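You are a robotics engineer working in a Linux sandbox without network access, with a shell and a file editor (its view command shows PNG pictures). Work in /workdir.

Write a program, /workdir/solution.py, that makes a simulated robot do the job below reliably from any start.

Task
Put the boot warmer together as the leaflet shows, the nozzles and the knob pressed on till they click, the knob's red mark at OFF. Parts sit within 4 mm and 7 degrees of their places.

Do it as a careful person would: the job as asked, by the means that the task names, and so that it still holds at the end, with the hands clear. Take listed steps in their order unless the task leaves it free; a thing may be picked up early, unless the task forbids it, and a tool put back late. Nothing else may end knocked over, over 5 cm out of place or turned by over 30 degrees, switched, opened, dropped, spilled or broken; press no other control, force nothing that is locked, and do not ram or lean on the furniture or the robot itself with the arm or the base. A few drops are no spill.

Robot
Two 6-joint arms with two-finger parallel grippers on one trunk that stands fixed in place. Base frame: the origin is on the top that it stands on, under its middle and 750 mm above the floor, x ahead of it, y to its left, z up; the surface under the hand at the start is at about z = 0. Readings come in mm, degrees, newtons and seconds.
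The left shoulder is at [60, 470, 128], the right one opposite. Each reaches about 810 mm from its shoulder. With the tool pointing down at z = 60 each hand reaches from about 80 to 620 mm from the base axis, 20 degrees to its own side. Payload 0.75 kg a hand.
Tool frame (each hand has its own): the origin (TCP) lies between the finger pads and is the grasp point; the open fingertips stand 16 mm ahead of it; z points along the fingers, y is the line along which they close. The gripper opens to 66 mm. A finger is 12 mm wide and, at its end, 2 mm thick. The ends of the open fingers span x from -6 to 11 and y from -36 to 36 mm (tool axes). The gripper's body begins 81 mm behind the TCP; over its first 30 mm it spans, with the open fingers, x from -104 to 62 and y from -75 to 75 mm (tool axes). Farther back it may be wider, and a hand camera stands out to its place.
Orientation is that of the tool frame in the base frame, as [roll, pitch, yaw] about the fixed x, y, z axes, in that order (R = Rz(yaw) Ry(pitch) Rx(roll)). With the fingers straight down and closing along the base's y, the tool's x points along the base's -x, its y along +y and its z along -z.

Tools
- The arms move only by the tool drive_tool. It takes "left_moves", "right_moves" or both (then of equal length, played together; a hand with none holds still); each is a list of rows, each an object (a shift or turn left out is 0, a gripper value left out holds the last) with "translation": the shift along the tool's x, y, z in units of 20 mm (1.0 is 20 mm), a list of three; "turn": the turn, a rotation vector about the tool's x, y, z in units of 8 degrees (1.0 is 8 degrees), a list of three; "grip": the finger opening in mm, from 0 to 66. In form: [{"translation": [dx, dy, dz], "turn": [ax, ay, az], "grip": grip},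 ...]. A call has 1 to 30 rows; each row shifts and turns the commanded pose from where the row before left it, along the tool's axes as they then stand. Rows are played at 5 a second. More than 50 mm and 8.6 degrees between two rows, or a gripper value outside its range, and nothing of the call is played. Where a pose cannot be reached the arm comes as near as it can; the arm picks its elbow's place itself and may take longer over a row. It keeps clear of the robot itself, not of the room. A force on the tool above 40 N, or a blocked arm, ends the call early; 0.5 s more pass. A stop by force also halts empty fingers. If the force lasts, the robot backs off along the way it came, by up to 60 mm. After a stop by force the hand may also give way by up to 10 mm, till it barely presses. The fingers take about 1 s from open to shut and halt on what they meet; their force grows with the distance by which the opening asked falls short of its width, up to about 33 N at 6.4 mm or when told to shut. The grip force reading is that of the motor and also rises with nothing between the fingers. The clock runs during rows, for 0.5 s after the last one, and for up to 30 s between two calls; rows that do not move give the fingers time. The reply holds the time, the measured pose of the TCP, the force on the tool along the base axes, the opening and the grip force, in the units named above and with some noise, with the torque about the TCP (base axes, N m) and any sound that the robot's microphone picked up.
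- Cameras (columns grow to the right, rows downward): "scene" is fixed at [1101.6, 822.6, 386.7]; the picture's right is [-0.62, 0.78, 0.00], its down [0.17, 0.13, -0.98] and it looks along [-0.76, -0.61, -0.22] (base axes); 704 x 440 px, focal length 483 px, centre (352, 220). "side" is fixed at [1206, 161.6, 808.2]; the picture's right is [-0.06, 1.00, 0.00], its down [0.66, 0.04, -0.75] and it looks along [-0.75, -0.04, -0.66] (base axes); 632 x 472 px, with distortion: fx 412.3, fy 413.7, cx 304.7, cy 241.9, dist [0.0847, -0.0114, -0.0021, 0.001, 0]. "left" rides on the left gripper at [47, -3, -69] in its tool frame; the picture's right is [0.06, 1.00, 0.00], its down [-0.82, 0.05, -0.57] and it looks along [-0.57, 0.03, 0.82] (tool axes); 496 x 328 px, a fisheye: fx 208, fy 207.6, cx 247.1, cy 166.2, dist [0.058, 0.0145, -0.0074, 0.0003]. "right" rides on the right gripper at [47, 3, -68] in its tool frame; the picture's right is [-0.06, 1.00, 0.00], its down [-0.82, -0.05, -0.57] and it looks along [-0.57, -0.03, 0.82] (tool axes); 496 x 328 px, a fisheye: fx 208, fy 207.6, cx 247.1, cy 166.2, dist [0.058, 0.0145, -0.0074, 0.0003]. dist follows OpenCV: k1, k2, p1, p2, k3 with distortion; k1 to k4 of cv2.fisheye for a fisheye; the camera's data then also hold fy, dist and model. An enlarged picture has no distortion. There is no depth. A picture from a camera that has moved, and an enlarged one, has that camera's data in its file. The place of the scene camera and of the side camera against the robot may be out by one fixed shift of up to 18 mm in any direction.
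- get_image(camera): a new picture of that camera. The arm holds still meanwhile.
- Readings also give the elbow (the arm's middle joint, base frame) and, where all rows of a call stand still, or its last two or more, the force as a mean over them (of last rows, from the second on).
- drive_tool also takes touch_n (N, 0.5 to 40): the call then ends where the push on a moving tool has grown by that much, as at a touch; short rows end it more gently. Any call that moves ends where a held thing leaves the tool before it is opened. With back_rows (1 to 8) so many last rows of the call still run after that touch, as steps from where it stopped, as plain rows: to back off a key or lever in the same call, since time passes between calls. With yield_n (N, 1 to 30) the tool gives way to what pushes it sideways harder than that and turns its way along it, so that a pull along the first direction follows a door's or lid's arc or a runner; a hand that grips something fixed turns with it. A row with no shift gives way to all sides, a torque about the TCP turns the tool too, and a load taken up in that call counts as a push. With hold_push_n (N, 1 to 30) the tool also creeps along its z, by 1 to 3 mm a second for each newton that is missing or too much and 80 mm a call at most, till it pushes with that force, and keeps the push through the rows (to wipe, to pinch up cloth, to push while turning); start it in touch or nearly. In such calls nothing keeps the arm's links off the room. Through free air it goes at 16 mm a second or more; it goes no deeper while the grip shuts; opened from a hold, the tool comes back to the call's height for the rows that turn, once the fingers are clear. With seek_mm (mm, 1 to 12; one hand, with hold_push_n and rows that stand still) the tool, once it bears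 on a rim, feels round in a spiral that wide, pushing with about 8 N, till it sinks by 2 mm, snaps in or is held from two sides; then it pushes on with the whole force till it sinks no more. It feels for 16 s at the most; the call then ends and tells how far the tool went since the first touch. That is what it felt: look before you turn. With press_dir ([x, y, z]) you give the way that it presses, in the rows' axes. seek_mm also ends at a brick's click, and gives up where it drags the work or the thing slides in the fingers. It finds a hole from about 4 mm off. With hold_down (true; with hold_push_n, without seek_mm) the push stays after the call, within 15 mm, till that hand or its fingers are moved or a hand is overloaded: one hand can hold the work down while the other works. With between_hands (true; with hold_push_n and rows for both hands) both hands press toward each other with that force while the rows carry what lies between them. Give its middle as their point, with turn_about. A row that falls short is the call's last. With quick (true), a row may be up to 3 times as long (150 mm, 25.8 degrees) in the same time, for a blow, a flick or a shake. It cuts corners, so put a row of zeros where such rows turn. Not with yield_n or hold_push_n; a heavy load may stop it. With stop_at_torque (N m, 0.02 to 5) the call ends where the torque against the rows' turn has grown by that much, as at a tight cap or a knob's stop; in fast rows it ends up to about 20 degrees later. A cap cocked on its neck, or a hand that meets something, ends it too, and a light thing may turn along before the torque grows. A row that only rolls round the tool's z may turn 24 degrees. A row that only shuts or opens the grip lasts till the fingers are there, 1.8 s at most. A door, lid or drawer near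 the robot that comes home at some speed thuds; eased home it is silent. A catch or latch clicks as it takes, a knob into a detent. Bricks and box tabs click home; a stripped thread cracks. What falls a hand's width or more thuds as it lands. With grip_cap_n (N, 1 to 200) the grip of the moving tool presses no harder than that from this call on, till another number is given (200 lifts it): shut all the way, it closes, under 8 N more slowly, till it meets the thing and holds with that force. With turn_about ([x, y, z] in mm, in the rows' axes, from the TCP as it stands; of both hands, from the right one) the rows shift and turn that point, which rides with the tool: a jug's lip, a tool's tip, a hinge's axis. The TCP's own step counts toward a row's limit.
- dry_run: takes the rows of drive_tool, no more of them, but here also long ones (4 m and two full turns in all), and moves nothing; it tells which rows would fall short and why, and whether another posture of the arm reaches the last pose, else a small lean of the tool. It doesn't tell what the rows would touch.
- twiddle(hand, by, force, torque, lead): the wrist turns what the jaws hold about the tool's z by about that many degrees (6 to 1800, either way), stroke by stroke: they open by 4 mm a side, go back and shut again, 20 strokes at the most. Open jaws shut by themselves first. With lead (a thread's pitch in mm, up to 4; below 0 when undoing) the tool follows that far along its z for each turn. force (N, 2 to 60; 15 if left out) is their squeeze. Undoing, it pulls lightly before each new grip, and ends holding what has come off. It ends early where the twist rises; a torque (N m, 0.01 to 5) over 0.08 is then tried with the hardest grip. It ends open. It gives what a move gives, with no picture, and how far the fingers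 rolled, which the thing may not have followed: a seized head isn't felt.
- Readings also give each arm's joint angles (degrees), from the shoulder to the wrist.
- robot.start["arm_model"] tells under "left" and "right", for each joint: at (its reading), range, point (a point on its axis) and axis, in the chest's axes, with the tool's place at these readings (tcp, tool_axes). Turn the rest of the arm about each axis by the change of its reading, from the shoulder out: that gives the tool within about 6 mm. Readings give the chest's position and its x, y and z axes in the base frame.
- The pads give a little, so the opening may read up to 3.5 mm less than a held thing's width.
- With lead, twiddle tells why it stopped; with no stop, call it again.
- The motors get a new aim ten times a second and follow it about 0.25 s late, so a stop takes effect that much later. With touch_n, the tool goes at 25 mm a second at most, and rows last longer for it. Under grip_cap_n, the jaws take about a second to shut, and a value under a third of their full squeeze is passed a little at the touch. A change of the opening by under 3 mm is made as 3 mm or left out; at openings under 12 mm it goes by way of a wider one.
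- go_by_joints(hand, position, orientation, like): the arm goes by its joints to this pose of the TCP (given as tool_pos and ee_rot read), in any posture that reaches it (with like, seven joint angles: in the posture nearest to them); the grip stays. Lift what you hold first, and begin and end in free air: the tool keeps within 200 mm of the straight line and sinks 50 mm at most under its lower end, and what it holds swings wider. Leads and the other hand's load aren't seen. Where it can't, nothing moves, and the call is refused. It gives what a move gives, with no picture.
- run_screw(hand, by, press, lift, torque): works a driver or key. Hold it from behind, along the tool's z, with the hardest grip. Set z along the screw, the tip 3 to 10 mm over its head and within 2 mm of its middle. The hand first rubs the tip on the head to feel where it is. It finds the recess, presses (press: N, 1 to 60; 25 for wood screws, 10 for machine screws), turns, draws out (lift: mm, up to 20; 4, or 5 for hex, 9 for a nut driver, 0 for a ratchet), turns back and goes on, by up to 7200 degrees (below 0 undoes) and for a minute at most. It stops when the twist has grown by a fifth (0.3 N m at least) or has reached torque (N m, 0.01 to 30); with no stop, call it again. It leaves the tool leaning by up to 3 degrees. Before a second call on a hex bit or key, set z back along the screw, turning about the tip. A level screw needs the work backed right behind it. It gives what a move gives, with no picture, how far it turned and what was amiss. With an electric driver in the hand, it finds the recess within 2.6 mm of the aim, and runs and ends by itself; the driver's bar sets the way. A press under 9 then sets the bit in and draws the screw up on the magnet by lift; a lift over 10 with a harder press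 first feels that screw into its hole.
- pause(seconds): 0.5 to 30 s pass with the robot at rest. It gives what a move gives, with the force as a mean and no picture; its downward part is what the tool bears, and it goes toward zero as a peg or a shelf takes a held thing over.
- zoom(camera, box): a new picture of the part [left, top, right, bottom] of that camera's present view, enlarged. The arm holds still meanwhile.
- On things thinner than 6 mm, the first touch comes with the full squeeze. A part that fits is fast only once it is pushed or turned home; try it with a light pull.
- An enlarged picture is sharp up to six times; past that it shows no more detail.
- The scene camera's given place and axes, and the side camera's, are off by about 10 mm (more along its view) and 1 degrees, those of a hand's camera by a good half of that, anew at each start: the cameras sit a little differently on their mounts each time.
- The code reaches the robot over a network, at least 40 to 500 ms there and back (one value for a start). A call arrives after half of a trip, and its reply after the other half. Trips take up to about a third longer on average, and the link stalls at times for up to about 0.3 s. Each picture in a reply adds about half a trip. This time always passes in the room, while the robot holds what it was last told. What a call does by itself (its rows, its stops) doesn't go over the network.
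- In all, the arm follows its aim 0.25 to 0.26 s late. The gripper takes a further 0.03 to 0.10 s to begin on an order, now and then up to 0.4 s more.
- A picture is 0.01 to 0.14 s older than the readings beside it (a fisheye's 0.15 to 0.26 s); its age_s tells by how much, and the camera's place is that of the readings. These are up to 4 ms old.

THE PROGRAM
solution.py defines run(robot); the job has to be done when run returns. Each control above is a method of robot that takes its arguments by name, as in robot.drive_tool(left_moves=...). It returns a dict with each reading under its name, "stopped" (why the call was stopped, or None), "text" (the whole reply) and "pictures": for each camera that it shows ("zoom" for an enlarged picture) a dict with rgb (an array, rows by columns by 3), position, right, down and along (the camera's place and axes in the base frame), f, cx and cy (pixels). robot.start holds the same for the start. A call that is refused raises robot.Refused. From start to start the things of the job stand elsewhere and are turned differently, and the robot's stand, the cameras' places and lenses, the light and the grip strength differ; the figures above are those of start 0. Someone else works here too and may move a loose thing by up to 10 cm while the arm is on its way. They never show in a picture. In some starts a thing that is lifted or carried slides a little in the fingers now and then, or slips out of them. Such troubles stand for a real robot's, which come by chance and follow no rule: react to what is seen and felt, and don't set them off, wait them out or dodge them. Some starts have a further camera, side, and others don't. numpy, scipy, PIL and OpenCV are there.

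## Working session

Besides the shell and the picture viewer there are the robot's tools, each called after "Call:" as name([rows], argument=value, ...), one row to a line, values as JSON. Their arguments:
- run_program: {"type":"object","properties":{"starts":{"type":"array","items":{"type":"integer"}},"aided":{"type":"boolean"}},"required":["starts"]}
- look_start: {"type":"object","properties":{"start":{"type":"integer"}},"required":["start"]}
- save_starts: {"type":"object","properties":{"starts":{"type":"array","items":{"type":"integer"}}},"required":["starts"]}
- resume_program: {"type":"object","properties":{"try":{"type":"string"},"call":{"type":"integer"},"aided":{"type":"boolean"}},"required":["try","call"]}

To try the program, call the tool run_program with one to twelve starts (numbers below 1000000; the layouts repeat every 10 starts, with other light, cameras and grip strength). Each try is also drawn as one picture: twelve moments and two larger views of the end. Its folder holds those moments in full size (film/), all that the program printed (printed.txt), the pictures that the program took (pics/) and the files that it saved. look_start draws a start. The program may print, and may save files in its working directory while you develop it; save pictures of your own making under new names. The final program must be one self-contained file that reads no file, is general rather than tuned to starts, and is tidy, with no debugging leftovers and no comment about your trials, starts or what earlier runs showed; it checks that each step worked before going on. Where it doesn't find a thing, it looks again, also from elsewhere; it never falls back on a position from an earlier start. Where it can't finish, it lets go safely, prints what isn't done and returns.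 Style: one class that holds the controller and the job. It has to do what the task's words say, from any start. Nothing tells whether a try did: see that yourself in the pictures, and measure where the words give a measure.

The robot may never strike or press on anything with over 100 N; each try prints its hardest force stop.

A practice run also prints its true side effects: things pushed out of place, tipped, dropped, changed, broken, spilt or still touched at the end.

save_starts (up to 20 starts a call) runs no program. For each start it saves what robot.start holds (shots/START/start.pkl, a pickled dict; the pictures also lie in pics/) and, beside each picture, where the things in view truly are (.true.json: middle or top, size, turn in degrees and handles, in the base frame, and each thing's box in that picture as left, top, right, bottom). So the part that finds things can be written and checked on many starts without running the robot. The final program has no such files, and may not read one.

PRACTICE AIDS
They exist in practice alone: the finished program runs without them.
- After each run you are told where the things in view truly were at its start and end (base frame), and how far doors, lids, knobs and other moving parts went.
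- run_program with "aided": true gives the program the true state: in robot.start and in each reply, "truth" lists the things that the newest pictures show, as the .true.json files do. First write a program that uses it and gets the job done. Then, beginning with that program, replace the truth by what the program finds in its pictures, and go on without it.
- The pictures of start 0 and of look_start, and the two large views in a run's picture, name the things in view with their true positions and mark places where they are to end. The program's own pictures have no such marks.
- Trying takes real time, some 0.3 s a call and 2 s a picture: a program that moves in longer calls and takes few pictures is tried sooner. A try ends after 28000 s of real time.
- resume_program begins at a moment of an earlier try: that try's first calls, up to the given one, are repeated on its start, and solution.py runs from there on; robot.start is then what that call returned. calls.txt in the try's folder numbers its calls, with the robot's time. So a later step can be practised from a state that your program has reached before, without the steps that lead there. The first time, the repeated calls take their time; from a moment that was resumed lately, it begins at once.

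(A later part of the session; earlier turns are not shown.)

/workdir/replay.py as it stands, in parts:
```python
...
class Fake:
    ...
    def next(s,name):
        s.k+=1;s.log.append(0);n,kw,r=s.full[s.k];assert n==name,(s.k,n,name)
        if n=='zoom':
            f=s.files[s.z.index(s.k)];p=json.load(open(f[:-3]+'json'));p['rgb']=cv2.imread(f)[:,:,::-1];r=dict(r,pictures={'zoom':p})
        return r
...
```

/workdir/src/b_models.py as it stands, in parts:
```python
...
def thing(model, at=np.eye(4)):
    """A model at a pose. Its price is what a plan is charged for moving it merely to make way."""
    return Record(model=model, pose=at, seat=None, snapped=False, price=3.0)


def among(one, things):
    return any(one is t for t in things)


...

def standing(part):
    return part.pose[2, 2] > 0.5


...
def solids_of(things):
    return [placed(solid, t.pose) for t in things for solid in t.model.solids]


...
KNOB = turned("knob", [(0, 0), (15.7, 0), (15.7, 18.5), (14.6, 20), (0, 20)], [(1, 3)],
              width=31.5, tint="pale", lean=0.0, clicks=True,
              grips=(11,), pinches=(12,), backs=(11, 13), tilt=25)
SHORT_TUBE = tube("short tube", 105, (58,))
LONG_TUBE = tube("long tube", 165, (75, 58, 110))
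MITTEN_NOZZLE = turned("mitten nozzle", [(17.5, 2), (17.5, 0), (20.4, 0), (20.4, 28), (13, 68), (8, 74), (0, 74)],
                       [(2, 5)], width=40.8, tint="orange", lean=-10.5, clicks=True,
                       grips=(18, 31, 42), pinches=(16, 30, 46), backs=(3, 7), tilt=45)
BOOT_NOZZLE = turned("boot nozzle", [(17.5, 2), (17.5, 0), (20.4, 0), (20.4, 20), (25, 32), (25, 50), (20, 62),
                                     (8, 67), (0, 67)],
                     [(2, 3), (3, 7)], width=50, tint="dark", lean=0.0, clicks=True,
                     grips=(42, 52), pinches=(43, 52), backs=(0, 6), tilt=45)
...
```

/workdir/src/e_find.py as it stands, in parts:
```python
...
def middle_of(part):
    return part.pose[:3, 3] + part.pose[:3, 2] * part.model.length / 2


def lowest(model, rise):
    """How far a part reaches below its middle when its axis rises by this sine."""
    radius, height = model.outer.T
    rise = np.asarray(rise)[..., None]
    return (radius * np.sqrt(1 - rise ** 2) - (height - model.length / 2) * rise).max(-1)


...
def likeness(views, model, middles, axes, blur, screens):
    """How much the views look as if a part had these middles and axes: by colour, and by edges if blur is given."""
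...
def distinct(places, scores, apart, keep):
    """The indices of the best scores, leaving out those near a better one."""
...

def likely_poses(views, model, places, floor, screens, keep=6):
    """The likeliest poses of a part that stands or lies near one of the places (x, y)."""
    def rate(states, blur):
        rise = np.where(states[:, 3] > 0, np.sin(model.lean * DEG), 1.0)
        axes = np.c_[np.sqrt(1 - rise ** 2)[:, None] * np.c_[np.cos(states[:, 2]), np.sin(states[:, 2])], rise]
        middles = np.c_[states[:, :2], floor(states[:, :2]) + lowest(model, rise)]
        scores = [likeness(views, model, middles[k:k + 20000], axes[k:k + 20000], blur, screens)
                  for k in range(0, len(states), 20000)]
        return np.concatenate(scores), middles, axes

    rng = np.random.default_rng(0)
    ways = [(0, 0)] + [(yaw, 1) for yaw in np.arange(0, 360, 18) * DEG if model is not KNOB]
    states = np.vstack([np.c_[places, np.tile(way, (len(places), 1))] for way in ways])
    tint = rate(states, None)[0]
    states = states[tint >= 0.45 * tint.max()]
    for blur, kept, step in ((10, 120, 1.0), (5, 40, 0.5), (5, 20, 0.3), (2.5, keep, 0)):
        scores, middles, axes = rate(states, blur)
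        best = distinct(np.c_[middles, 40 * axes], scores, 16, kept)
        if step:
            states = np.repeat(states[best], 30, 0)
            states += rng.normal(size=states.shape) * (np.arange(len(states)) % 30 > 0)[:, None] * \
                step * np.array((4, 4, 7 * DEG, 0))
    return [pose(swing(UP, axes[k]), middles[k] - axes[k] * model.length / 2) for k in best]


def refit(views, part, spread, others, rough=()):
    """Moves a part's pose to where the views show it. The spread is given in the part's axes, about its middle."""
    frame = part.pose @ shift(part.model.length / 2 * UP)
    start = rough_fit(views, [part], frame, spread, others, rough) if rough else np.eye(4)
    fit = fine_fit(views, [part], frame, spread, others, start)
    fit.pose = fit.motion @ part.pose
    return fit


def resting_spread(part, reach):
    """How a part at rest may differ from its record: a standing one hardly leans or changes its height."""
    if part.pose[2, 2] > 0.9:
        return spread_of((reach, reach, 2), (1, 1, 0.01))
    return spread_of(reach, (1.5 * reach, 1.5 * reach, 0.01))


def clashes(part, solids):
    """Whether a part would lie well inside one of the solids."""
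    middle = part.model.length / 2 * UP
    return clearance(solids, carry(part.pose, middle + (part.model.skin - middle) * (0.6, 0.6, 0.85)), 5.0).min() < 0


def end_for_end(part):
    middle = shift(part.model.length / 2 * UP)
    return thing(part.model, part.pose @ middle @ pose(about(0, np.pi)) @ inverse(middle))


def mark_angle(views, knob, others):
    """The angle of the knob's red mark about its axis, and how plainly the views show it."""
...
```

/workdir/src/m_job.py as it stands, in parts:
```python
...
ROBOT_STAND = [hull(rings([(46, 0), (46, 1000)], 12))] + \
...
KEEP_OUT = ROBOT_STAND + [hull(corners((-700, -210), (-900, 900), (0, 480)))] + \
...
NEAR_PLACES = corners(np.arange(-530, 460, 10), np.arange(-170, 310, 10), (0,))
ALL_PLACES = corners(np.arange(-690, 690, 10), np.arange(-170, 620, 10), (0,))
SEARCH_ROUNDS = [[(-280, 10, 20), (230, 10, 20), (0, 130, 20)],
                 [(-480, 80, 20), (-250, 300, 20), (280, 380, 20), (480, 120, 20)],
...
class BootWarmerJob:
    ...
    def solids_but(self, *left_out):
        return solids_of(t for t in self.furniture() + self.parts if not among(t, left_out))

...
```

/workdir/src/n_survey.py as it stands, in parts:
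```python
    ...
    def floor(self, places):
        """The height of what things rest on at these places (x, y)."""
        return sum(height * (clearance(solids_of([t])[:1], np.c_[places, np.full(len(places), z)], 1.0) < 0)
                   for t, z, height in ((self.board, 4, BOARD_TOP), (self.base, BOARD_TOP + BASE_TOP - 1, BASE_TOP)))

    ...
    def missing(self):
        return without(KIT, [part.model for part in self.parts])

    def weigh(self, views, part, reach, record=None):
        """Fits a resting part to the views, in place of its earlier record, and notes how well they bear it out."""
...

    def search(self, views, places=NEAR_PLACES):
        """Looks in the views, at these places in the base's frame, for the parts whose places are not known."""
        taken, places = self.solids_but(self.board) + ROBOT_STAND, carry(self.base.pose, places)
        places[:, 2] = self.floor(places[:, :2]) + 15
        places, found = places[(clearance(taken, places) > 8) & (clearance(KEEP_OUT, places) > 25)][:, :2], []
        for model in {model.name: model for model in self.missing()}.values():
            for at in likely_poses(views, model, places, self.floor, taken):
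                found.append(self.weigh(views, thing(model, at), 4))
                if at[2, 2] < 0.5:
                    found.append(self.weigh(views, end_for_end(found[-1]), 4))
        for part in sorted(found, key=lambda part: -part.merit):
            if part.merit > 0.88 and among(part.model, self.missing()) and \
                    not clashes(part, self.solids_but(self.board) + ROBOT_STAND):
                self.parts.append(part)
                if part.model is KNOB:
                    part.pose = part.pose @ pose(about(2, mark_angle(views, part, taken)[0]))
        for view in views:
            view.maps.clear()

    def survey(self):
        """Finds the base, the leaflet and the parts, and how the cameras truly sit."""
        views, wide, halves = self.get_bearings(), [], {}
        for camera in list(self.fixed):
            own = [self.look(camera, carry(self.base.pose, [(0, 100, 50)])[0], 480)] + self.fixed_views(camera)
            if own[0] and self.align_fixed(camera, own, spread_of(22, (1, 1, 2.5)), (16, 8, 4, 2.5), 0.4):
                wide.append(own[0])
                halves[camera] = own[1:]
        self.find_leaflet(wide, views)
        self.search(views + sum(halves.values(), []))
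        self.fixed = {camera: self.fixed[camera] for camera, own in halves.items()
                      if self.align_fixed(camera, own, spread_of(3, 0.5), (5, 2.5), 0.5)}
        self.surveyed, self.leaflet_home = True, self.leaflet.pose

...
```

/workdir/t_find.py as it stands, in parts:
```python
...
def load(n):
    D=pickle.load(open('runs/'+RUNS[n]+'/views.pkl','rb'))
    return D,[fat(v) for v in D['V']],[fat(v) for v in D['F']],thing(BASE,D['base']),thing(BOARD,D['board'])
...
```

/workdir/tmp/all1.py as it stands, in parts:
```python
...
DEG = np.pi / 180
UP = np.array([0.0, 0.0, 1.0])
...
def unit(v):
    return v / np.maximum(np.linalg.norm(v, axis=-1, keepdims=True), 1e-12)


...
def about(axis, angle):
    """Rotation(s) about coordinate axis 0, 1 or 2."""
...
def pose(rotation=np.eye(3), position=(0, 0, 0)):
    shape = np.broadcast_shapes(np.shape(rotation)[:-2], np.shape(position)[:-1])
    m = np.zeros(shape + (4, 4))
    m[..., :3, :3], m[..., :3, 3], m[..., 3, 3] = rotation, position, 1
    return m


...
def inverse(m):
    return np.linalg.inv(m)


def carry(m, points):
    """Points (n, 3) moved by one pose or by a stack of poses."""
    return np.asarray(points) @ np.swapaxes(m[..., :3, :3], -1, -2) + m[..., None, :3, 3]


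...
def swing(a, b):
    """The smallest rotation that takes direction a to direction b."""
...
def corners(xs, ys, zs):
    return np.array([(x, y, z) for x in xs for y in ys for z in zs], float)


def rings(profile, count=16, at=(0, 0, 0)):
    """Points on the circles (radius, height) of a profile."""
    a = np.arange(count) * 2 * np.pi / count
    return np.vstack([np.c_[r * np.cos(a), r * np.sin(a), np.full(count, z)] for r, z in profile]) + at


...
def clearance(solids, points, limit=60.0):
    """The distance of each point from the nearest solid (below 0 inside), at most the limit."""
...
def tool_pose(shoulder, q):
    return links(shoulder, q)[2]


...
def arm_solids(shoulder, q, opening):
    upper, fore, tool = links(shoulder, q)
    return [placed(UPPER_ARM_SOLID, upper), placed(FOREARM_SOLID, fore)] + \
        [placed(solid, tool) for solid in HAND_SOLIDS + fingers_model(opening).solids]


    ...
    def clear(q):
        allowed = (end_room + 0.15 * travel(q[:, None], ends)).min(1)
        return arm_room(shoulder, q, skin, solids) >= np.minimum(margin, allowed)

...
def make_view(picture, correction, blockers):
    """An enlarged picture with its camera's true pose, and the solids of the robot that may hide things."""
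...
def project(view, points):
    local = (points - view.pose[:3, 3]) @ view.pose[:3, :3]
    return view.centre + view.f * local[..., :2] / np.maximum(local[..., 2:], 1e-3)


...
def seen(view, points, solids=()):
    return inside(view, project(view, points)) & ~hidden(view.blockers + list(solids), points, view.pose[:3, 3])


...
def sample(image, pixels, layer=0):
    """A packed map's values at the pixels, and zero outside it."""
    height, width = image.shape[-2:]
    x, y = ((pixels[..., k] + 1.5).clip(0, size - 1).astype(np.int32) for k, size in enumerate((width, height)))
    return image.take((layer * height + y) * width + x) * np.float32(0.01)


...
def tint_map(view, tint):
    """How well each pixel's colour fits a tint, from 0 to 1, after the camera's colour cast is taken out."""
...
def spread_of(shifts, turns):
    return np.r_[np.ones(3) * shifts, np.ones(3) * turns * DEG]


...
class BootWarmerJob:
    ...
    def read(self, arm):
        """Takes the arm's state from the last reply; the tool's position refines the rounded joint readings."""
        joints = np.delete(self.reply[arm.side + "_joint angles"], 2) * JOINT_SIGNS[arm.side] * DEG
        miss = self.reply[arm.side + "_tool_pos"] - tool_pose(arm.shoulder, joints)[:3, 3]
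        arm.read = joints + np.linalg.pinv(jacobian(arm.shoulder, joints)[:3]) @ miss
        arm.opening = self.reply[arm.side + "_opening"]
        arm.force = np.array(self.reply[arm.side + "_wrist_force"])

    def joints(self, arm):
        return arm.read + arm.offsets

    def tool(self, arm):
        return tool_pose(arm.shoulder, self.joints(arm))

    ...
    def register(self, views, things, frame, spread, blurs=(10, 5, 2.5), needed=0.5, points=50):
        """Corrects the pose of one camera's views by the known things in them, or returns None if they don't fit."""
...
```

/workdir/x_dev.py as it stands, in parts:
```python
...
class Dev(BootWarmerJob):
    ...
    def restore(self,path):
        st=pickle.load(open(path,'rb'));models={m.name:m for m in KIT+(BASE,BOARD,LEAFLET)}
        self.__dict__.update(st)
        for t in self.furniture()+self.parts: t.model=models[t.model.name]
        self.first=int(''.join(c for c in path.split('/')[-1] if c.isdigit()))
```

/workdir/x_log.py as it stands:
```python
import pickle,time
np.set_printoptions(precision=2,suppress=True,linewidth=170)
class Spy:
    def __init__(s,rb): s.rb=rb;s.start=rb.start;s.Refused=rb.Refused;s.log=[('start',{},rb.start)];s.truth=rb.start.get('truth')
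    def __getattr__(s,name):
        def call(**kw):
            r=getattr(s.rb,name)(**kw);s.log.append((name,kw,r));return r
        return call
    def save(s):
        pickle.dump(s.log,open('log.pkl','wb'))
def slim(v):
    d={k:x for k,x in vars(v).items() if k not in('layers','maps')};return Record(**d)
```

```bash
cd /workdir && cat replay.py t_r1.py t_plan.py build.py; ls runs/024_start38 | head -40 | tr '\n' ' '; ls runs/024_start38/pics | wc -l; ls runs/024_start38/pics | head -8; ls runs/024_start38/k*
```

```text
# usage: from replay import *;  j=at('022_start16',526) ; j.reply=reply(k)
import glob,json,pickle,cv2,numpy as np,sys,os
src=''.join(open(f).read() for f in sorted(glob.glob('/workdir/src/*.py')))+'\n'+open('/workdir/x_log.py').read()+'\n'+open('/workdir/x_dev.py').read()
import __main__
exec(compile(src,'all','exec'),__main__.__dict__)
class Fake:
    class Refused(Exception): pass
    def __init__(s,run,k):
        s.d=glob.glob('/workdir/runs/'+run+'*')[0];s.full=pickle.load(open(s.d+'/log.pkl','rb'));s.k=k;s.start=s.full[k][2];s.log=[0]
        s.files=sorted(glob.glob(s.d+'/pics/*_zoom.png'));s.z=[i for i,l in enumerate(s.full) if l[0]=='zoom'];assert len(s.z)==len(s.files),(len(s.z),len(s.files))
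    def next(s,name):
        s.k+=1;s.log.append(0);n,kw,r=s.full[s.k];assert n==name,(s.k,n,name)
        if n=='zoom':
            f=s.files[s.z.index(s.k)];p=json.load(open(f[:-3]+'json'));p['rgb']=cv2.imread(f)[:,:,::-1];r=dict(r,pictures={'zoom':p})
        return r
    def zoom(s,**k): return s.next('zoom')
    def drive_tool(s,**k): return s.next('drive_tool')
def at(run,k):
    rb=Fake(run,k);os.makedirs('/workdir/tmp/rp',exist_ok=True);os.chdir('/workdir/tmp/rp')
    last=next(l[2] for l in rb.full[k::-1] if l[0]!='zoom');rb.start=last
    j=__main__.Dev.resumed(rb,rb.d+'/s%d.pkl'%k);j.out=sys.stdout;return j
from replay import *
j=at('022_start16',526);rb=j.robot;arm=j.arms[0];part=[p for p in j.loose()][0]
def jump(k):
    rb.k=k;j.reply=next(l[2] for l in rb.full[k::-1] if l[0]!='zoom')
    for a in j.arms: j.read(a)
jump(530);v=j.close_view(arm,part);f=refit([v],part,resting_spread(part,4),j.solids_but(part,j.board),(24,12,6,3));part.pose=f.pose
jump(538);g=inverse(j.tool(arm))@part.pose;arm.held,arm.grasp=part,g
jump(539);j.check_hold(arm,j.close_view(arm,part),[g])
jump(543);seat=j.free_seats(BOOT_NOZZLE)[0];print(j.sight_seat(arm,seat))
for m in {m.name:m for m in KIT}.values():
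    print(m.name,sorted({(round(aim_of(h)[2]),round(np.arccos(-h[2,2])/DEG),int(h[2,0]>0)) for h,l in firm_holds(m)}) if 'tube' in m.name else len(firm_holds(m)))
from dev import *
MODELS={m.name:m for m in KIT}
class Rb:
    start=pickle.load(open('shots/3/start.pkl','rb'))
def job(n):
    P,leaf=pickle.load(open(f'tmp/parts{n}.pkl','rb'));j=BootWarmerJob(Rb())
    j.base,j.board,j.leaflet=thing(BASE,B),thing(BOARD,B@BOARD_FROM_BASE),thing(LEAFLET,leaf);j.surveyed=True
    j.parts=[thing(MODELS[m],p) for m,p in P]
    for a in j.arms: a.read=PARKED.copy();a.aim=PARKED.copy();a.opening=66
    return j
def describe(w):
    h=w.hold;t=w.part.pose@h
    return f"{w.arm.side[0]} m{w.merit:.1f} tilt{np.arccos(-h[2,2])/DEG:.0f} {'flip' if h[2,0]>0 else ''} z{h[2,3]:.0f} part{middle_of(w.part).round()} {'lying' if w.part.pose[2,2]<.5 else ''} skew{np.arcsin(abs(h[2,1]))/DEG:.0f} seat{seat_pose(w.seat)[:2,3].round() if w.seat else ''} q{(posture(w.arm.shoulder,t)/DEG).round()[1:]}"
if __name__=='__main__':
  for n in map(int,sys.argv[1:]):
    j=job(n);print('==',n)
    for m in KIT:
        t=time.time();w=j.plan(m)
        if np.isfinite(w.merit): print(m.name[:5],describe(w),f'{time.time()-t:.0f}s');p,s=w.part,w.seat
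        else: p=[p for p in j.parts if p.model is m and not p.seat][0];s=j.free_seats(m)[0];print(m.name[:5],'NO WAY',middle_of(p).round(),p.pose[:3,2])
        if w.merit<-5:
            t=time.time();w=j.best_pinch(p);print('   NO pinch:',describe(w) if np.isfinite(w.merit) else 'none',f'{time.time()-t:.0f}s')
        p.seat=s;p.pose=seat_pose(s)
import sys,glob
s=''.join(open(f).read() for f in sorted(glob.glob('/workdir/src/*.py')))
for f in sys.argv[1:]: s+='\n\n'+open(f).read()
open('/workdir/solution.py','w').write(s)
calls.txt dev.txt film film.png k126.pkl k154.pkl k239.pkl k281.pkl k313.pkl k355.pkl k405.pkl k432.pkl k464.pkl k494.pkl k529.pkl k564.pkl k598.pkl k98.pkl log.pkl n000.jpg n001.jpg n002.jpg n003.jpg n004.jpg n005.jpg n006.jpg n007.jpg n008.jpg n009.jpg n010.jpg n011.jpg n012.jpg n013.jpg n014.jpg n015.jpg n016.jpg n017.jpg n018.jpg n019.jpg n020.jpg 366
000_left.json
000_left.png
000_right.json
000_right.png
000_scene.json
000_scene.png
000_side.json
000_side.png
runs/024_start38/k126.pkl
runs/024_start38/k154.pkl
runs/024_start38/k239.pkl
runs/024_start38/k281.pkl
runs/024_start38/k313.pkl
runs/024_start38/k355.pkl
runs/024_start38/k405.pkl
runs/024_start38/k432.pkl
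runs/024_start38/k464.pkl
runs/024_start38/k494.pkl
runs/024_start38/k529.pkl
runs/024_start38/k564.pkl
runs/024_start38/k598.pkl
runs/024_start38/k98.pkl
```

```bash
cd /workdir && cat > stock.py <<'E'
# episode(run,k): job state after the take_stock that ended at call k, its views, and the truths
import glob,json,pickle,cv2,numpy as np,sys,os,time
src=''.join(open(f).read() for f in sorted(glob.glob('/workdir/src/*.py')))+'\n'+open('/workdir/x_log.py').read()+'\n'+open('/workdir/x_dev.py').read()
import __main__
exec(compile(src,'all','exec'),__main__.__dict__)
M=__main__
class Rb:
    class Refused(Exception): pass
    log=[0]
_logs={}
def episode(run,k,most=99):
    d=glob.glob('/workdir/runs/'+run+'*')[0]
    if d not in _logs: _logs.clear();_logs[d]=pickle.load(open(d+'/log.pkl','rb'))
    log=_logs[d];files=sorted(glob.glob(d+'/pics/*_zoom.png'));z=[i for i,l in enumerate(log) if l[0]=='zoom']
    j=M.Dev.__new__(M.Dev);j.robot=Rb();j.out=sys.stdout;j.restore(d+'/k%d.pkl'%k)
    a=max(i for i in range(k) if log[i][0]=='pause' or log[i][2].get('stopped'))
    views=[];truth={}
    for i in range(a,k+1):
        n,kw,r=log[i]
        for t in r.get('truth') or []:
            if any(w in t['name'] for w in('tube','nozzle','knob')) and i>a+1: truth[t['name']+str([round(c/12) for c in t['centre']])]=t
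        if n!='zoom':
            j.reply=r
            for arm in j.arms: j.read(arm)
            continue
        if len(views)>=most: continue
        f=files[z.index(i)];p=json.load(open(f[:-3]+'json'));p['rgb']=cv2.imread(f)[:,:,::-1]
        own=next((arm for arm in j.arms if arm.side==kw['camera']),None)
        corr=j.tool(own)@own.lens@M.inverse(M.tool_pose(own.shoulder,own.read)) if own else j.fixed[kw['camera']]
        bl=[s for arm in j.arms for s in M.arm_solids(arm.shoulder,j.joints(arm),arm.opening)[-2 if arm is own else 0:]]
        v=M.make_view(p,corr,bl);v.camera=kw['camera'];v.arm=own
        if own: j.register([v],[j.base,j.board],v.pose,M.spread_of(3,0.7))
        views.append(v)
    return j,views,list(truth.values())
def crops(views,c,size=60,px=150):
    out=[]
    for v in views:
        if M.seen(v,np.array([c],float))[0]:
            u=M.project(v,np.array([c],float))[0];r=size*v.f/np.linalg.norm(v.pose[:3,3]-c)
            A=np.array([[px/2/r,0,px/2-u[0]*px/2/r],[0,px/2/r,px/2-u[1]*px/2/r]]);out.append(cv2.warpAffine(v.rgb[:,:,::-1],A,(px,px),flags=cv2.INTER_CUBIC))
    return out
E
cat > t_s1.py <<'E'
from stock import *
rows=[]
for run,k,name in (('024_start38',154,'knob'),('024_start38',355,'knob'),('024_start34',204,'knob'),('024_start35',407,'knob'),('024_start38',281,'knob'),('024_start31',326,'knob')):
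    j,views,truth=episode(run,k,14)
    t=[t for t in truth if name in t['name']][-1];print(run,k,len(views),t['centre'],t['tilt'],t['yaw'])
    c=crops(views,np.array(t['centre']),35,130)[:9];c+=[np.zeros((130,130,3),np.uint8)]*(9-len(c));rows.append(np.hstack(c))
cv2.imwrite('/workdir/tmp/a.jpg',np.vstack(rows))
E
time python3 t_s1.py
```

```text
024_start38 154 6 [369.0, 240.0, 10.0] 180 -71.0
024_start38 355 14 [474.0, 410.0, 16.0] 85 53.0
024_start34 204 14 [363.0, 254.0, 15.0] 90 -173.0
024_start35 407 14 [429.0, 286.0, 15.0] 90 -147.0
024_start38 281 8 [496.0, 453.0, 10.0] 0 -125.0
024_start31 326 14 [445.0, 96.0, 84.0] 54 71.0
real	0m6.278s
user	0m6.014s
sys	0m0.273s
```

View /workdir/tmp/a.jpg

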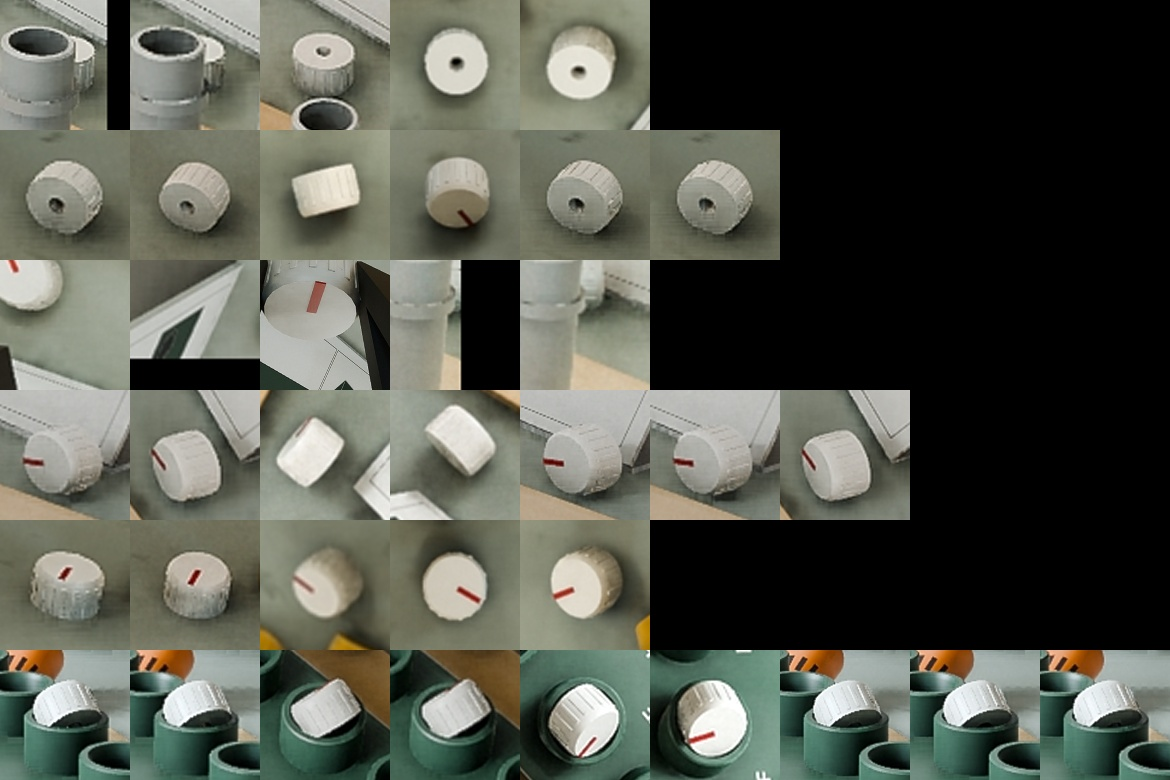

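```bash
cd /workdir && mkdir -p old && cp -r src old/src_v23 && python3 - <<'E'
import re
p='/workdir/src/e_find.py';s=open(p).read()
a=s.index('def likely_poses');b=s.index('def refit')
s=s[:a]+'''def pairs(middles, axes):
    """The states, each a middle and an axis, that combine every one of these middles with every axis."""
    return np.c_[np.repeat(middles, len(axes), 0), np.tile(axes, (len(middles), 1))]


def at_rest(model, floor, states):
    """The nearest states in which a part stands or lies on the floor."""
    rise = np.where(states[:, 5] > 0.7, 1.0, np.sin(model.lean * DEG))
    return np.c_[states[:, :2], floor(states[:, :2]) + lowest(model, rise),
                 np.sqrt(1 - rise ** 2)[:, None] * unit(states[:, 3:5]), rise]


def askew(states):
    return np.c_[states[:, :3], unit(states[:, 3:])]


def directions(count):
    """Directions spread evenly all round."""
    rise, heading = np.linspace(-1, 1, count), np.arange(count) * 137.5 * DEG
    return np.c_[np.sqrt(1 - rise ** 2)[:, None] * np.c_[np.cos(heading), np.sin(heading)], rise]


def coloured(views, tint, points, screens):
    """How well the points have this tint in the views that show them."""
    shown = np.array([seen(view, points + 8 * UP, screens) for view in views])
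    fits = np.array([sample(tint_map(view, tint), project(view, points)) for view in views])
    return (shown * fits).sum(0) / (shown.sum(0) + 0.7)


def likely_poses(views, model, states, allowed, screens, keep=6):
    """The likeliest poses of a part near one of the states. The function takes a state to the nearest allowed one."""
    def rate(blur):
        return np.concatenate([likeness(views, model, some[:, :3], some[:, 3:], blur, screens)
                               for some in np.array_split(states, len(states) // 20000 + 1)])

    rng, states = np.random.default_rng(0), allowed(states)
    tint = rate(None)
    states = states[tint >= 0.45 * tint.max()]
    for blur, kept, step in ((10, 120, 1.0), (5, 40, 0.5), (5, 20, 0.3), (2.5, keep, 0)):
        states = states[distinct(states * (1, 1, 1, 40, 40, 40), rate(blur), 16, kept)]
        if step:
            states = np.repeat(states, 30, 0)
            jitter = rng.normal(size=states.shape) * step * spread_of(4, 7)
            states = allowed(states + jitter * (np.arange(len(states)) % 30 > 0)[:, None])
    return [pose(swing(UP, axis), middle - axis * model.length / 2) for middle, axis in states.reshape(-1, 2, 3)]


'''+s[b:]
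s=s.replace("""    if part.pose[2, 2] > 0.9:
""","""    if part.pose[2, 2] > np.cos(4 * DEG):
""")
s=s.replace("(0.6, 0.6, 0.85)), 5.0)","(0.6, 0.6, 0.45)), 5.0)")
open(p,'w').write(s)
p='/workdir/src/n_survey.py';s=open(p).read()
a=s.index('    def search(');b=s.index('    def survey(')
s=s[:a]+'''    def adopt(self, views, found, needed):
        """Takes the best of these findings for the missing parts."""
        for part in sorted(found, key=lambda part: -part.merit):
            if part.merit > needed and among(part.model, self.missing()) and \\
                    not clashes(part, self.solids_but(self.board) + ROBOT_STAND):
                if part.model is KNOB:
                    part.pose = marked(views, part, self.solids_but())
                self.parts.append(part)
        for view in views:
            view.maps.clear()

    def findings(self, views, model, states, allowed):
        """The likeliest finds of a part near these states, with either end first unless it stands."""
        found = []
        for at in likely_poses(views, model, states, allowed, self.solids_but(self.board) + ROBOT_STAND):
            found.append(self.weigh(views, thing(model, at), 4))
            if at[2, 2] < 1:
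                found.append(self.weigh(views, end_for_end(found[-1]), 4))
        return found

    def search(self, views, places=NEAR_PLACES):
        """Looks in the views for missing parts that stand or lie at these places in the base's frame."""
        places, axes = carry(self.base.pose, places), np.vstack([UP, rings([(1, 0)], 20)])
        places[:, 2] = self.floor(places[:, :2]) + 15
        places = places[(clearance(self.solids_but(self.board), places) > 8) & (clearance(KEEP_OUT, places) > 25)]
        self.adopt(views, [part for model in kinds(self.missing()) for part in self.findings(
            views, model, pairs(places, axes), partial(at_rest, model, self.floor))], 0.88)

    def search_askew(self, views):
        """Looks in the views for missing parts that lean on something or stick in it, whichever way up."""
        points, found = carry(self.base.pose, NEAR_SPACE), []
        points = points[clearance(KEEP_OUT + solids_of([self.leaflet]), points) > 25]
        room = np.minimum(clearance(self.solids_but(self.leaflet), points, 100.0), points[:, 2])
        for model in kinds(self.missing()):
            middles = points[(room > 5) & (room < model.length / 2 + 12)]
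            tint = coloured(views, model.tint, middles, self.solids_but(self.board))
            found += self.findings(views, model, pairs(middles[np.argsort(-tint)[:700]], directions(150)), askew)
        self.found = found
        self.adopt(views, found, 1.0)

'''+s[b:]
open(p,'w').write(s)
p='/workdir/src/b_models.py';s=open(p).read()
s=s.replace('''def standing(part):''','''def kinds(models):
    return [model for k, model in enumerate(models) if not among(model, models[:k])]


def standing(part):''')
open(p,'w').write(s)
p='/workdir/src/m_job.py';s=open(p).read()
s=s.replace('''SEARCH_ROUNDS =''','''NEAR_SPACE = corners(np.arange(-450, 400, 10), np.arange(-170, 260, 10), np.arange(0, 250, 10))
SEARCH_ROUNDS =''',1)
open(p,'w').write(s)
p='/workdir/src/e_find.py';s=open(p).read()
s+='''

def marked(views, knob, others):
    """The knob's pose with its x toward the mark, and turned over if the mark is on its other face."""
    return knob.pose @ pose(about(2, mark_angle(views, knob, others)[0]))
'''
open(p,'w').write(s)
E
cat > t_s2.py <<'E'
from stock import *
cases=[('024_start30',354,SHORT_TUBE),('024_start31',326,KNOB),('024_start31',431,BOOT_NOZZLE),('024_start34',384,SHORT_TUBE),('024_start34',656,MITTEN_NOZZLE),
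('024_start35',146,SHORT_TUBE),('024_start35',267,LONG_TUBE),('024_start35',407,KNOB),('024_start38',239,SHORT_TUBE),
('024_start30',141,BOOT_NOZZLE),('024_start30',546,MITTEN_NOZZLE),('024_start30',698,LONG_TUBE),('024_start34',150,BOOT_NOZZLE),('024_start34',517,SHORT_TUBE),('024_start35',507,BOOT_NOZZLE),('024_start34',977,LONG_TUBE)]
for run,k,m in cases[int(sys.argv[1])::2]:
    j,views,truth=episode(run,k,int(sys.argv[2]));j.missing=lambda:[m] if len(j.parts)==n0 else [];n0=len(j.parts)
    t0=time.time();j.search_askew(views)
    tr=[t for t in truth if m.name.split()[0] in t['name'] and t['centre'][2]>-10 and min(np.linalg.norm(middle_of(p)-t['centre']) for p in j.parts[:n0])>15]
    print(run,k,m.name,len(views),'%.0fs'%(time.time()-t0),'truth',[(t['centre'],t['tilt']) for t in tr][-1:],'ADOPTED' if len(j.parts)>n0 else '')
    for p in sorted(j.found,key=lambda p:-p.merit)[:3]: print('    %.2f'%p.merit,middle_of(p).round(),'tilt %.0f'%(np.arccos(p.pose[2,2])/DEG),flush=True)
E
(python3 t_s2.py 0 8 > tmp/o1 2>&1 & python3 t_s2.py 1 8 > tmp/o2 2>&1; wait); cat tmp/o1 tmp/o2
```

```text
024_start30 354 short tube 8 19s truth [([445.0, 95.0, 110.0], 0)] 
    0.88 [325. -43.  74.] tilt 176
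    0.88 [311. -46.  62.] tilt 162
    0.86 [323. -43.  74.] tilt 4
024_start31 431 boot nozzle 8 11s truth [([320.0, -243.0, 34.0], 156)] ADOPTED
    1.40 [ 317. -245.   34.] tilt 156
    1.39 [ 317. -245.   34.] tilt 156
    1.10 [ 317. -243.   39.] tilt 24
024_start34 656 mitten nozzle 8 9s truth [([583.0, 135.0, 50.0], 46)] ADOPTED
    1.16 [605. 138.  70.] tilt 1
    1.10 [535. 150.  27.] tilt 17
    1.07 [533. 149.  37.] tilt 5
024_start35 267 long tube 8 18s truth [([350.0, 20.0, 97.0], 90)] ADOPTED
    1.10 [378.  29.  98.] tilt 90
    1.01 [377.  28.  98.] tilt 90
    0.92 [379.  22. 101.] tilt 87
024_start38 239 short tube 8 18s truth [([566.0, 214.0, 68.0], 25)] ADOPTED
    1.32 [567. 213.  68.] tilt 26
    1.30 [567. 213.  68.] tilt 26
    1.06 [567. 213.  68.] tilt 155
024_start30 546 mitten nozzle 8 8s truth [] 
    1.02 [632. 124.  56.] tilt 47
    0.99 [650. 127.  67.] tilt 46
    0.90 [640. 123.  57.] tilt 61
024_start34 150 boot nozzle 8 12s truth [] ADOPTED
    1.08 [456. -72.  97.] tilt 80
    0.87 [463. -82.  84.] tilt 80
    0.81 [ 211. -148.  122.] tilt 88
024_start35 507 boot nozzle 8 10s truth [] ADOPTED
    1.10 [74.  2. 78.] tilt 98
    1.06 [61.  1. 71.] tilt 97
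    1.06 [79. -5. 91.] tilt 15
024_start31 326 knob 8 17s truth [([445.0, 96.0, 84.0], 54)] 
    1.42 [442.  96.  85.] tilt 53
    1.42 [442.  96.  85.] tilt 53
    1.41 [442.  96.  85.] tilt 54
024_start34 384 short tube 8 14s truth [([445.0, 96.0, 110.0], 0)] 
    0.61 [346. -66.  18.] tilt 12
    0.60 [347. -67.  17.] tilt 170
    0.58 [234. 105.  54.] tilt 75
024_start35 146 short tube 8 19s truth [([347.0, 129.0, 42.0], 123)] ADOPTED
    1.24 [353. 125.  42.] tilt 122
    1.24 [353. 125.  42.] tilt 122
    1.11 [353. 125.  42.] tilt 57
024_start35 407 knob 8 16s truth [([429.0, 286.0, 15.0], 90)] ADOPTED
    1.18 [418.  53.  97.] tilt 91
    1.15 [418.  53.  97.] tilt 92
    1.12 [371.  94.  64.] tilt 66
024_start30 141 boot nozzle 8 8s truth [] 
    0.99 [688. 209.  75.] tilt 66
    0.95 [676. 207.  68.] tilt 62
    0.85 [679. 208.  59.] tilt 76
024_start30 698 long tube 8 19s truth [] 
    0.71 [415. -70.  90.] tilt 80
    0.66 [223.  51.  18.] tilt 90
    0.63 [221.  50.  16.] tilt 89
024_start34 517 short tube 8 17s truth [([444.0, 95.0, 110.0], 0)] 
    0.71 [434.  78. 107.] tilt 85
    0.66 [442. 165.  89.] tilt 62
    0.65 [434.  76. 109.] tilt 93
024_start34 977 long tube 8 10s truth [([495.0, 49.0, 140.0], 0)] 
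    0.73 [488.  38. 162.] tilt 1
    0.68 [489.  38. 163.] tilt 178
    0.66 [490.  35. 163.] tilt 3
```

```bash
cd /workdir && cat > t_s3.py <<'E'
from stock import *
cases=[('024_start30',354,SHORT_TUBE),('024_start34',384,SHORT_TUBE),('024_start34',656,MITTEN_NOZZLE),('024_start35',267,LONG_TUBE),('024_start34',977,LONG_TUBE),('024_start31',326,KNOB)]
rows=[]
for run,k,m in cases:
    j,views,truth=episode(run,k,12)
    tr=[t for t in truth if m.name.split()[0] in t['name'] and t['centre'][2]>-10 and min(np.linalg.norm(middle_of(p)-t['centre']) for p in j.parts)>15][-1];c=np.array(tr['centre'])
    points=carry(j.base.pose,NEAR_SPACE);points=points[clearance(KEEP_OUT+solids_of([j.leaflet]),points)>25]
    room=np.minimum(clearance(j.solids_but(j.leaflet),points,100.),points[:,2]);mid=points[(room>5)&(room<m.length/2+12)]
    tint=coloured(views,m.tint,mid,j.solids_but(j.board));near=np.linalg.norm(mid-c,axis=1)<12
    f=j.findings(views,m,pairs(mid[near],directions(150)),askew);p=max(f,key=lambda p:p.merit)
    print(run,k,''.join(v.camera[0:2] for v in views),c,'n',len(mid),'rank',(tint>tint[near].max()).sum(),'tint %.2f best %.2f'%(tint[near].max(),tint.max()),'local %.2f'%p.merit,middle_of(p).round(),'tilt %.0f'%(np.arccos(p.pose[2,2])/DEG),'clash',clashes(p,j.solids_but(j.board)))
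    cs=crops(views,c,80,130)[:9];cs+=[np.zeros((130,130,3),np.uint8)]*(9-len(cs));rows.append(np.hstack(cs))
cv2.imwrite('/workdir/tmp/a.jpg',np.vstack(rows))
E
time python3 t_s3.py
```

```text
024_start30 354 scscsisilelescscscscsisi [445.  95. 110.] n 31125 rank 2316 tint 0.92 best 0.93 local 1.26 [445.  96. 109.] tilt 179 clash False
024_start34 384 scscsisilelescscscscsisi [445.  96. 110.] n 32828 rank 12652 tint 0.60 best 0.88 local 0.55 [451.  89. 110.] tilt 126 clash False
024_start34 656 scscsisilelescscscscsisi [583. 135.  50.] n 20341 rank 0 tint 0.88 best 0.88 local 0.69 [575. 143.  53.] tilt 9 clash False
024_start35 267 scscsisilelescscscsisisi [350.  20.  97.] n 45333 rank 760 tint 0.93 best 0.94 local 1.46 [356.  15.  98.] tilt 90 clash False
024_start34 977 scscsisilelelescscsisile [495.  49. 140.] n 37131 rank 12604 tint 0.80 best 0.93 local 0.73 [495.  38. 162.] tilt 4 clash False
024_start31 326 scscsisilelescscscsisisi [445.  96.  84.] n 9585 rank 49 tint 0.93 best 0.94 local 1.42 [442.  96.  85.] tilt 53 clash True
real	0m29.095s
user	0m37.597s
sys	0m0.309s
```

View /workdir/tmp/a.jpg

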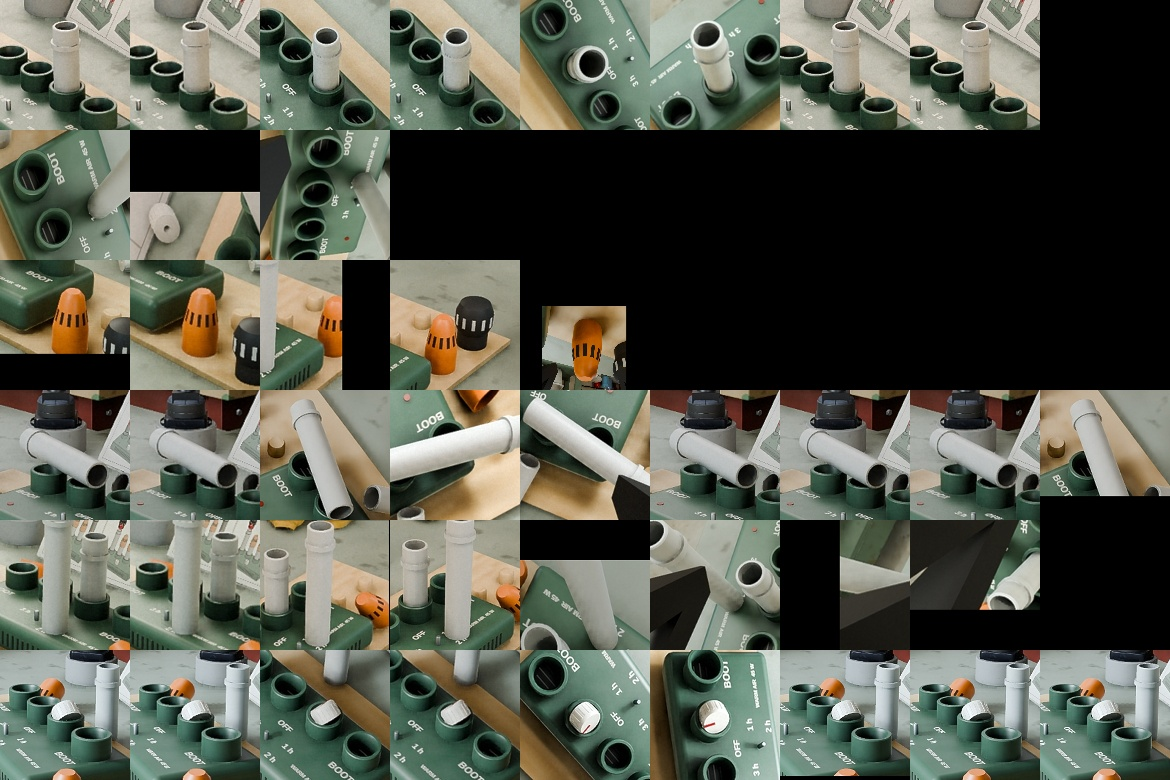

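```bash
cd /workdir && python3 - <<'E'
import pickle,glob
for s in (30,31,34,35,38):
    d='runs/024_start%d'%s;log=pickle.load(open(d+'/log.pkl','rb'));f=sorted(glob.glob(d+'/pics/*_zoom.png'))
    print(s,len(f),sum(l[0]=='zoom' for l in log),f[0][-14:],f[-1][-14:],f[99][-14:],f[100][-14:])
E
ls runs/024_start34/pics | awk -F_ '{print $1}' | uniq | sort -n | awk 'NR>1&&$1!=p+1{print p, $1}{p=$1}' | head; head -3 runs/024_start34/calls.txt; cat runs/024_start34/pics/010_zoom.json | cut -c1-400
```

```text
30 229 229 s/006_zoom.png s/762_zoom.png s/343_zoom.png s/344_zoom.png
31 187 187 s/007_zoom.png s/672_zoom.png s/358_zoom.png s/362_zoom.png
34 334 334 s/006_zoom.png s/998_zoom.png s/281_zoom.png s/282_zoom.png
35 222 222 s/005_zoom.png s/782_zoom.png s/368_zoom.png s/369_zoom.png
38 179 179 s/006_zoom.png s/657_zoom.png s/378_zoom.png s/379_zoom.png
000 006
006 009
009 012
012 022
023 029
029 032
032 034
035 038
038 042
042 045
1 2.4 s drive_tool
2 4.8 s drive_tool
3 11.7 s drive_toolcat: runs/024_start34/pics/010_zoom.json: No such file or directory
```

```bash
cd /workdir && sed -i "s#files=sorted(glob.glob(d+'/pics/\*_zoom.png'));#files=sorted(glob.glob(d+'/pics/*_zoom.png'),key=lambda f:int(f.split('/')[-1].split('_')[0]));#" stock.py && sed -i "s#s.files=sorted(glob.glob(s.d+'/pics/\*_zoom.png'));#s.files=sorted(glob.glob(s.d+'/pics/*_zoom.png'),key=lambda f:int(f.split('/')[-1].split('_')[0]));#" replay.py && python3 - <<'E'
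p='/workdir/src/n_survey.py';s=open(p).read()
s=s.replace('''        points = points[clearance(KEEP_OUT + solids_of([self.leaflet]), points) > 25]
        room = np.minimum(clearance(self.solids_but(self.leaflet), points, 100.0), points[:, 2])
''','''        points = points[clearance(KEEP_OUT, points) > 25]
        room = np.minimum(clearance(self.solids_but(), points, 100.0), points[:, 2])
''')
s=s.replace('''            tint = coloured(views, model.tint, middles, self.solids_but(self.board))
            found += self.findings(views, model, pairs(middles[np.argsort(-tint)[:700]], directions(150)), askew)
''','''            hope = coloured(views, model.tint, middles, self.solids_but(self.board)) - \\
                np.linalg.norm((middles - self.focus)[:, :2], axis=1) / 2000
            found += self.findings(views, model, pairs(middles[np.argsort(-hope)[:2000]], directions(120)), askew)
''')
s=s.replace("self.adopt(views, found, 1.0)","self.adopt(views, found, 1.12)")
open(p,'w').write(s)
E
(python3 t_s2.py 0 6 > tmp/o1 2>&1 & python3 t_s2.py 1 6 > tmp/o2 2>&1; wait); cat tmp/o1 tmp/o2 | grep -v "^    0\.[0-7]" | awk '/^024/{n=0} n++<3'
```

```text
024_start30 354 short tube 6 31s truth [([445.0, 95.0, 110.0], 0)] ADOPTED
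    1.30 [445.  96. 109.] tilt 179
    1.29 [445.  96. 109.] tilt 179
024_start31 431 boot nozzle 6 13s truth [([320.0, -243.0, 34.0], 156)] ADOPTED
    1.38 [ 317. -244.   35.] tilt 156
    1.37 [ 317. -244.   35.] tilt 155
024_start34 656 mitten nozzle 6 9s truth [([583.0, 135.0, 50.0], 46)] ADOPTED
    1.60 [587. 132.  50.] tilt 45
    1.55 [274. -38.  45.] tilt 68
024_start35 267 long tube 6 30s truth [([350.0, 20.0, 97.0], 90)] ADOPTED
    1.45 [356.  15.  98.] tilt 90
    1.45 [356.  15.  98.] tilt 90
024_start38 239 short tube 6 23s truth [([566.0, 214.0, 68.0], 25)] ADOPTED
    1.36 [567. 213.  68.] tilt 26
    1.35 [567. 213.  68.] tilt 26
024_start30 546 mitten nozzle 6 11s truth [] 
    0.99 [651. 127.  68.] tilt 47
    0.87 [634. 132.  58.] tilt 57
024_start34 150 boot nozzle 6 11s truth [] ADOPTED
    1.28 [85. -2. 97.] tilt 19
    1.21 [344. 286.  68.] tilt 108
024_start35 507 boot nozzle 6 11s truth [] 
    0.95 [73.  1. 77.] tilt 100
    0.95 [ 285. -236.   39.] tilt 92
024_start31 326 knob 6 26s truth [([445.0, 96.0, 84.0], 54)] 
    1.44 [442.  96.  85.] tilt 52
    1.42 [442.  96.  85.] tilt 53
024_start34 384 short tube 6 28s truth [([445.0, 96.0, 110.0], 0)] ADOPTED
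    1.25 [448.  95. 109.] tilt 180
    1.25 [448.  95. 109.] tilt 180
024_start35 146 short tube 6 30s truth [([347.0, 129.0, 42.0], 123)] ADOPTED
    1.30 [353. 124.  42.] tilt 123
    1.30 [353. 125.  42.] tilt 123
024_start35 407 knob 6 22s truth [([429.0, 286.0, 15.0], 90)] ADOPTED
    1.40 [437. 282.  16.] tilt 90
    1.39 [437. 282.  16.] tilt 89
024_start30 141 boot nozzle 6 12s truth [] 
    1.16 [678. 208.  58.] tilt 10
    1.02 [683. 208.  72.] tilt 66
024_start30 698 long tube 6 26s truth [] 
024_start34 517 short tube 6 18s truth [([444.0, 95.0, 110.0], 0)] ADOPTED
    1.24 [447.  94. 110.] tilt 180
    1.24 [447.  94. 110.] tilt 180
024_start34 977 long tube 6 16s truth [([495.0, 49.0, 140.0], 0)] ADOPTED
    1.30 [498.  47. 141.] tilt 0
    1.29 [498.  47. 141.] tilt 0
```

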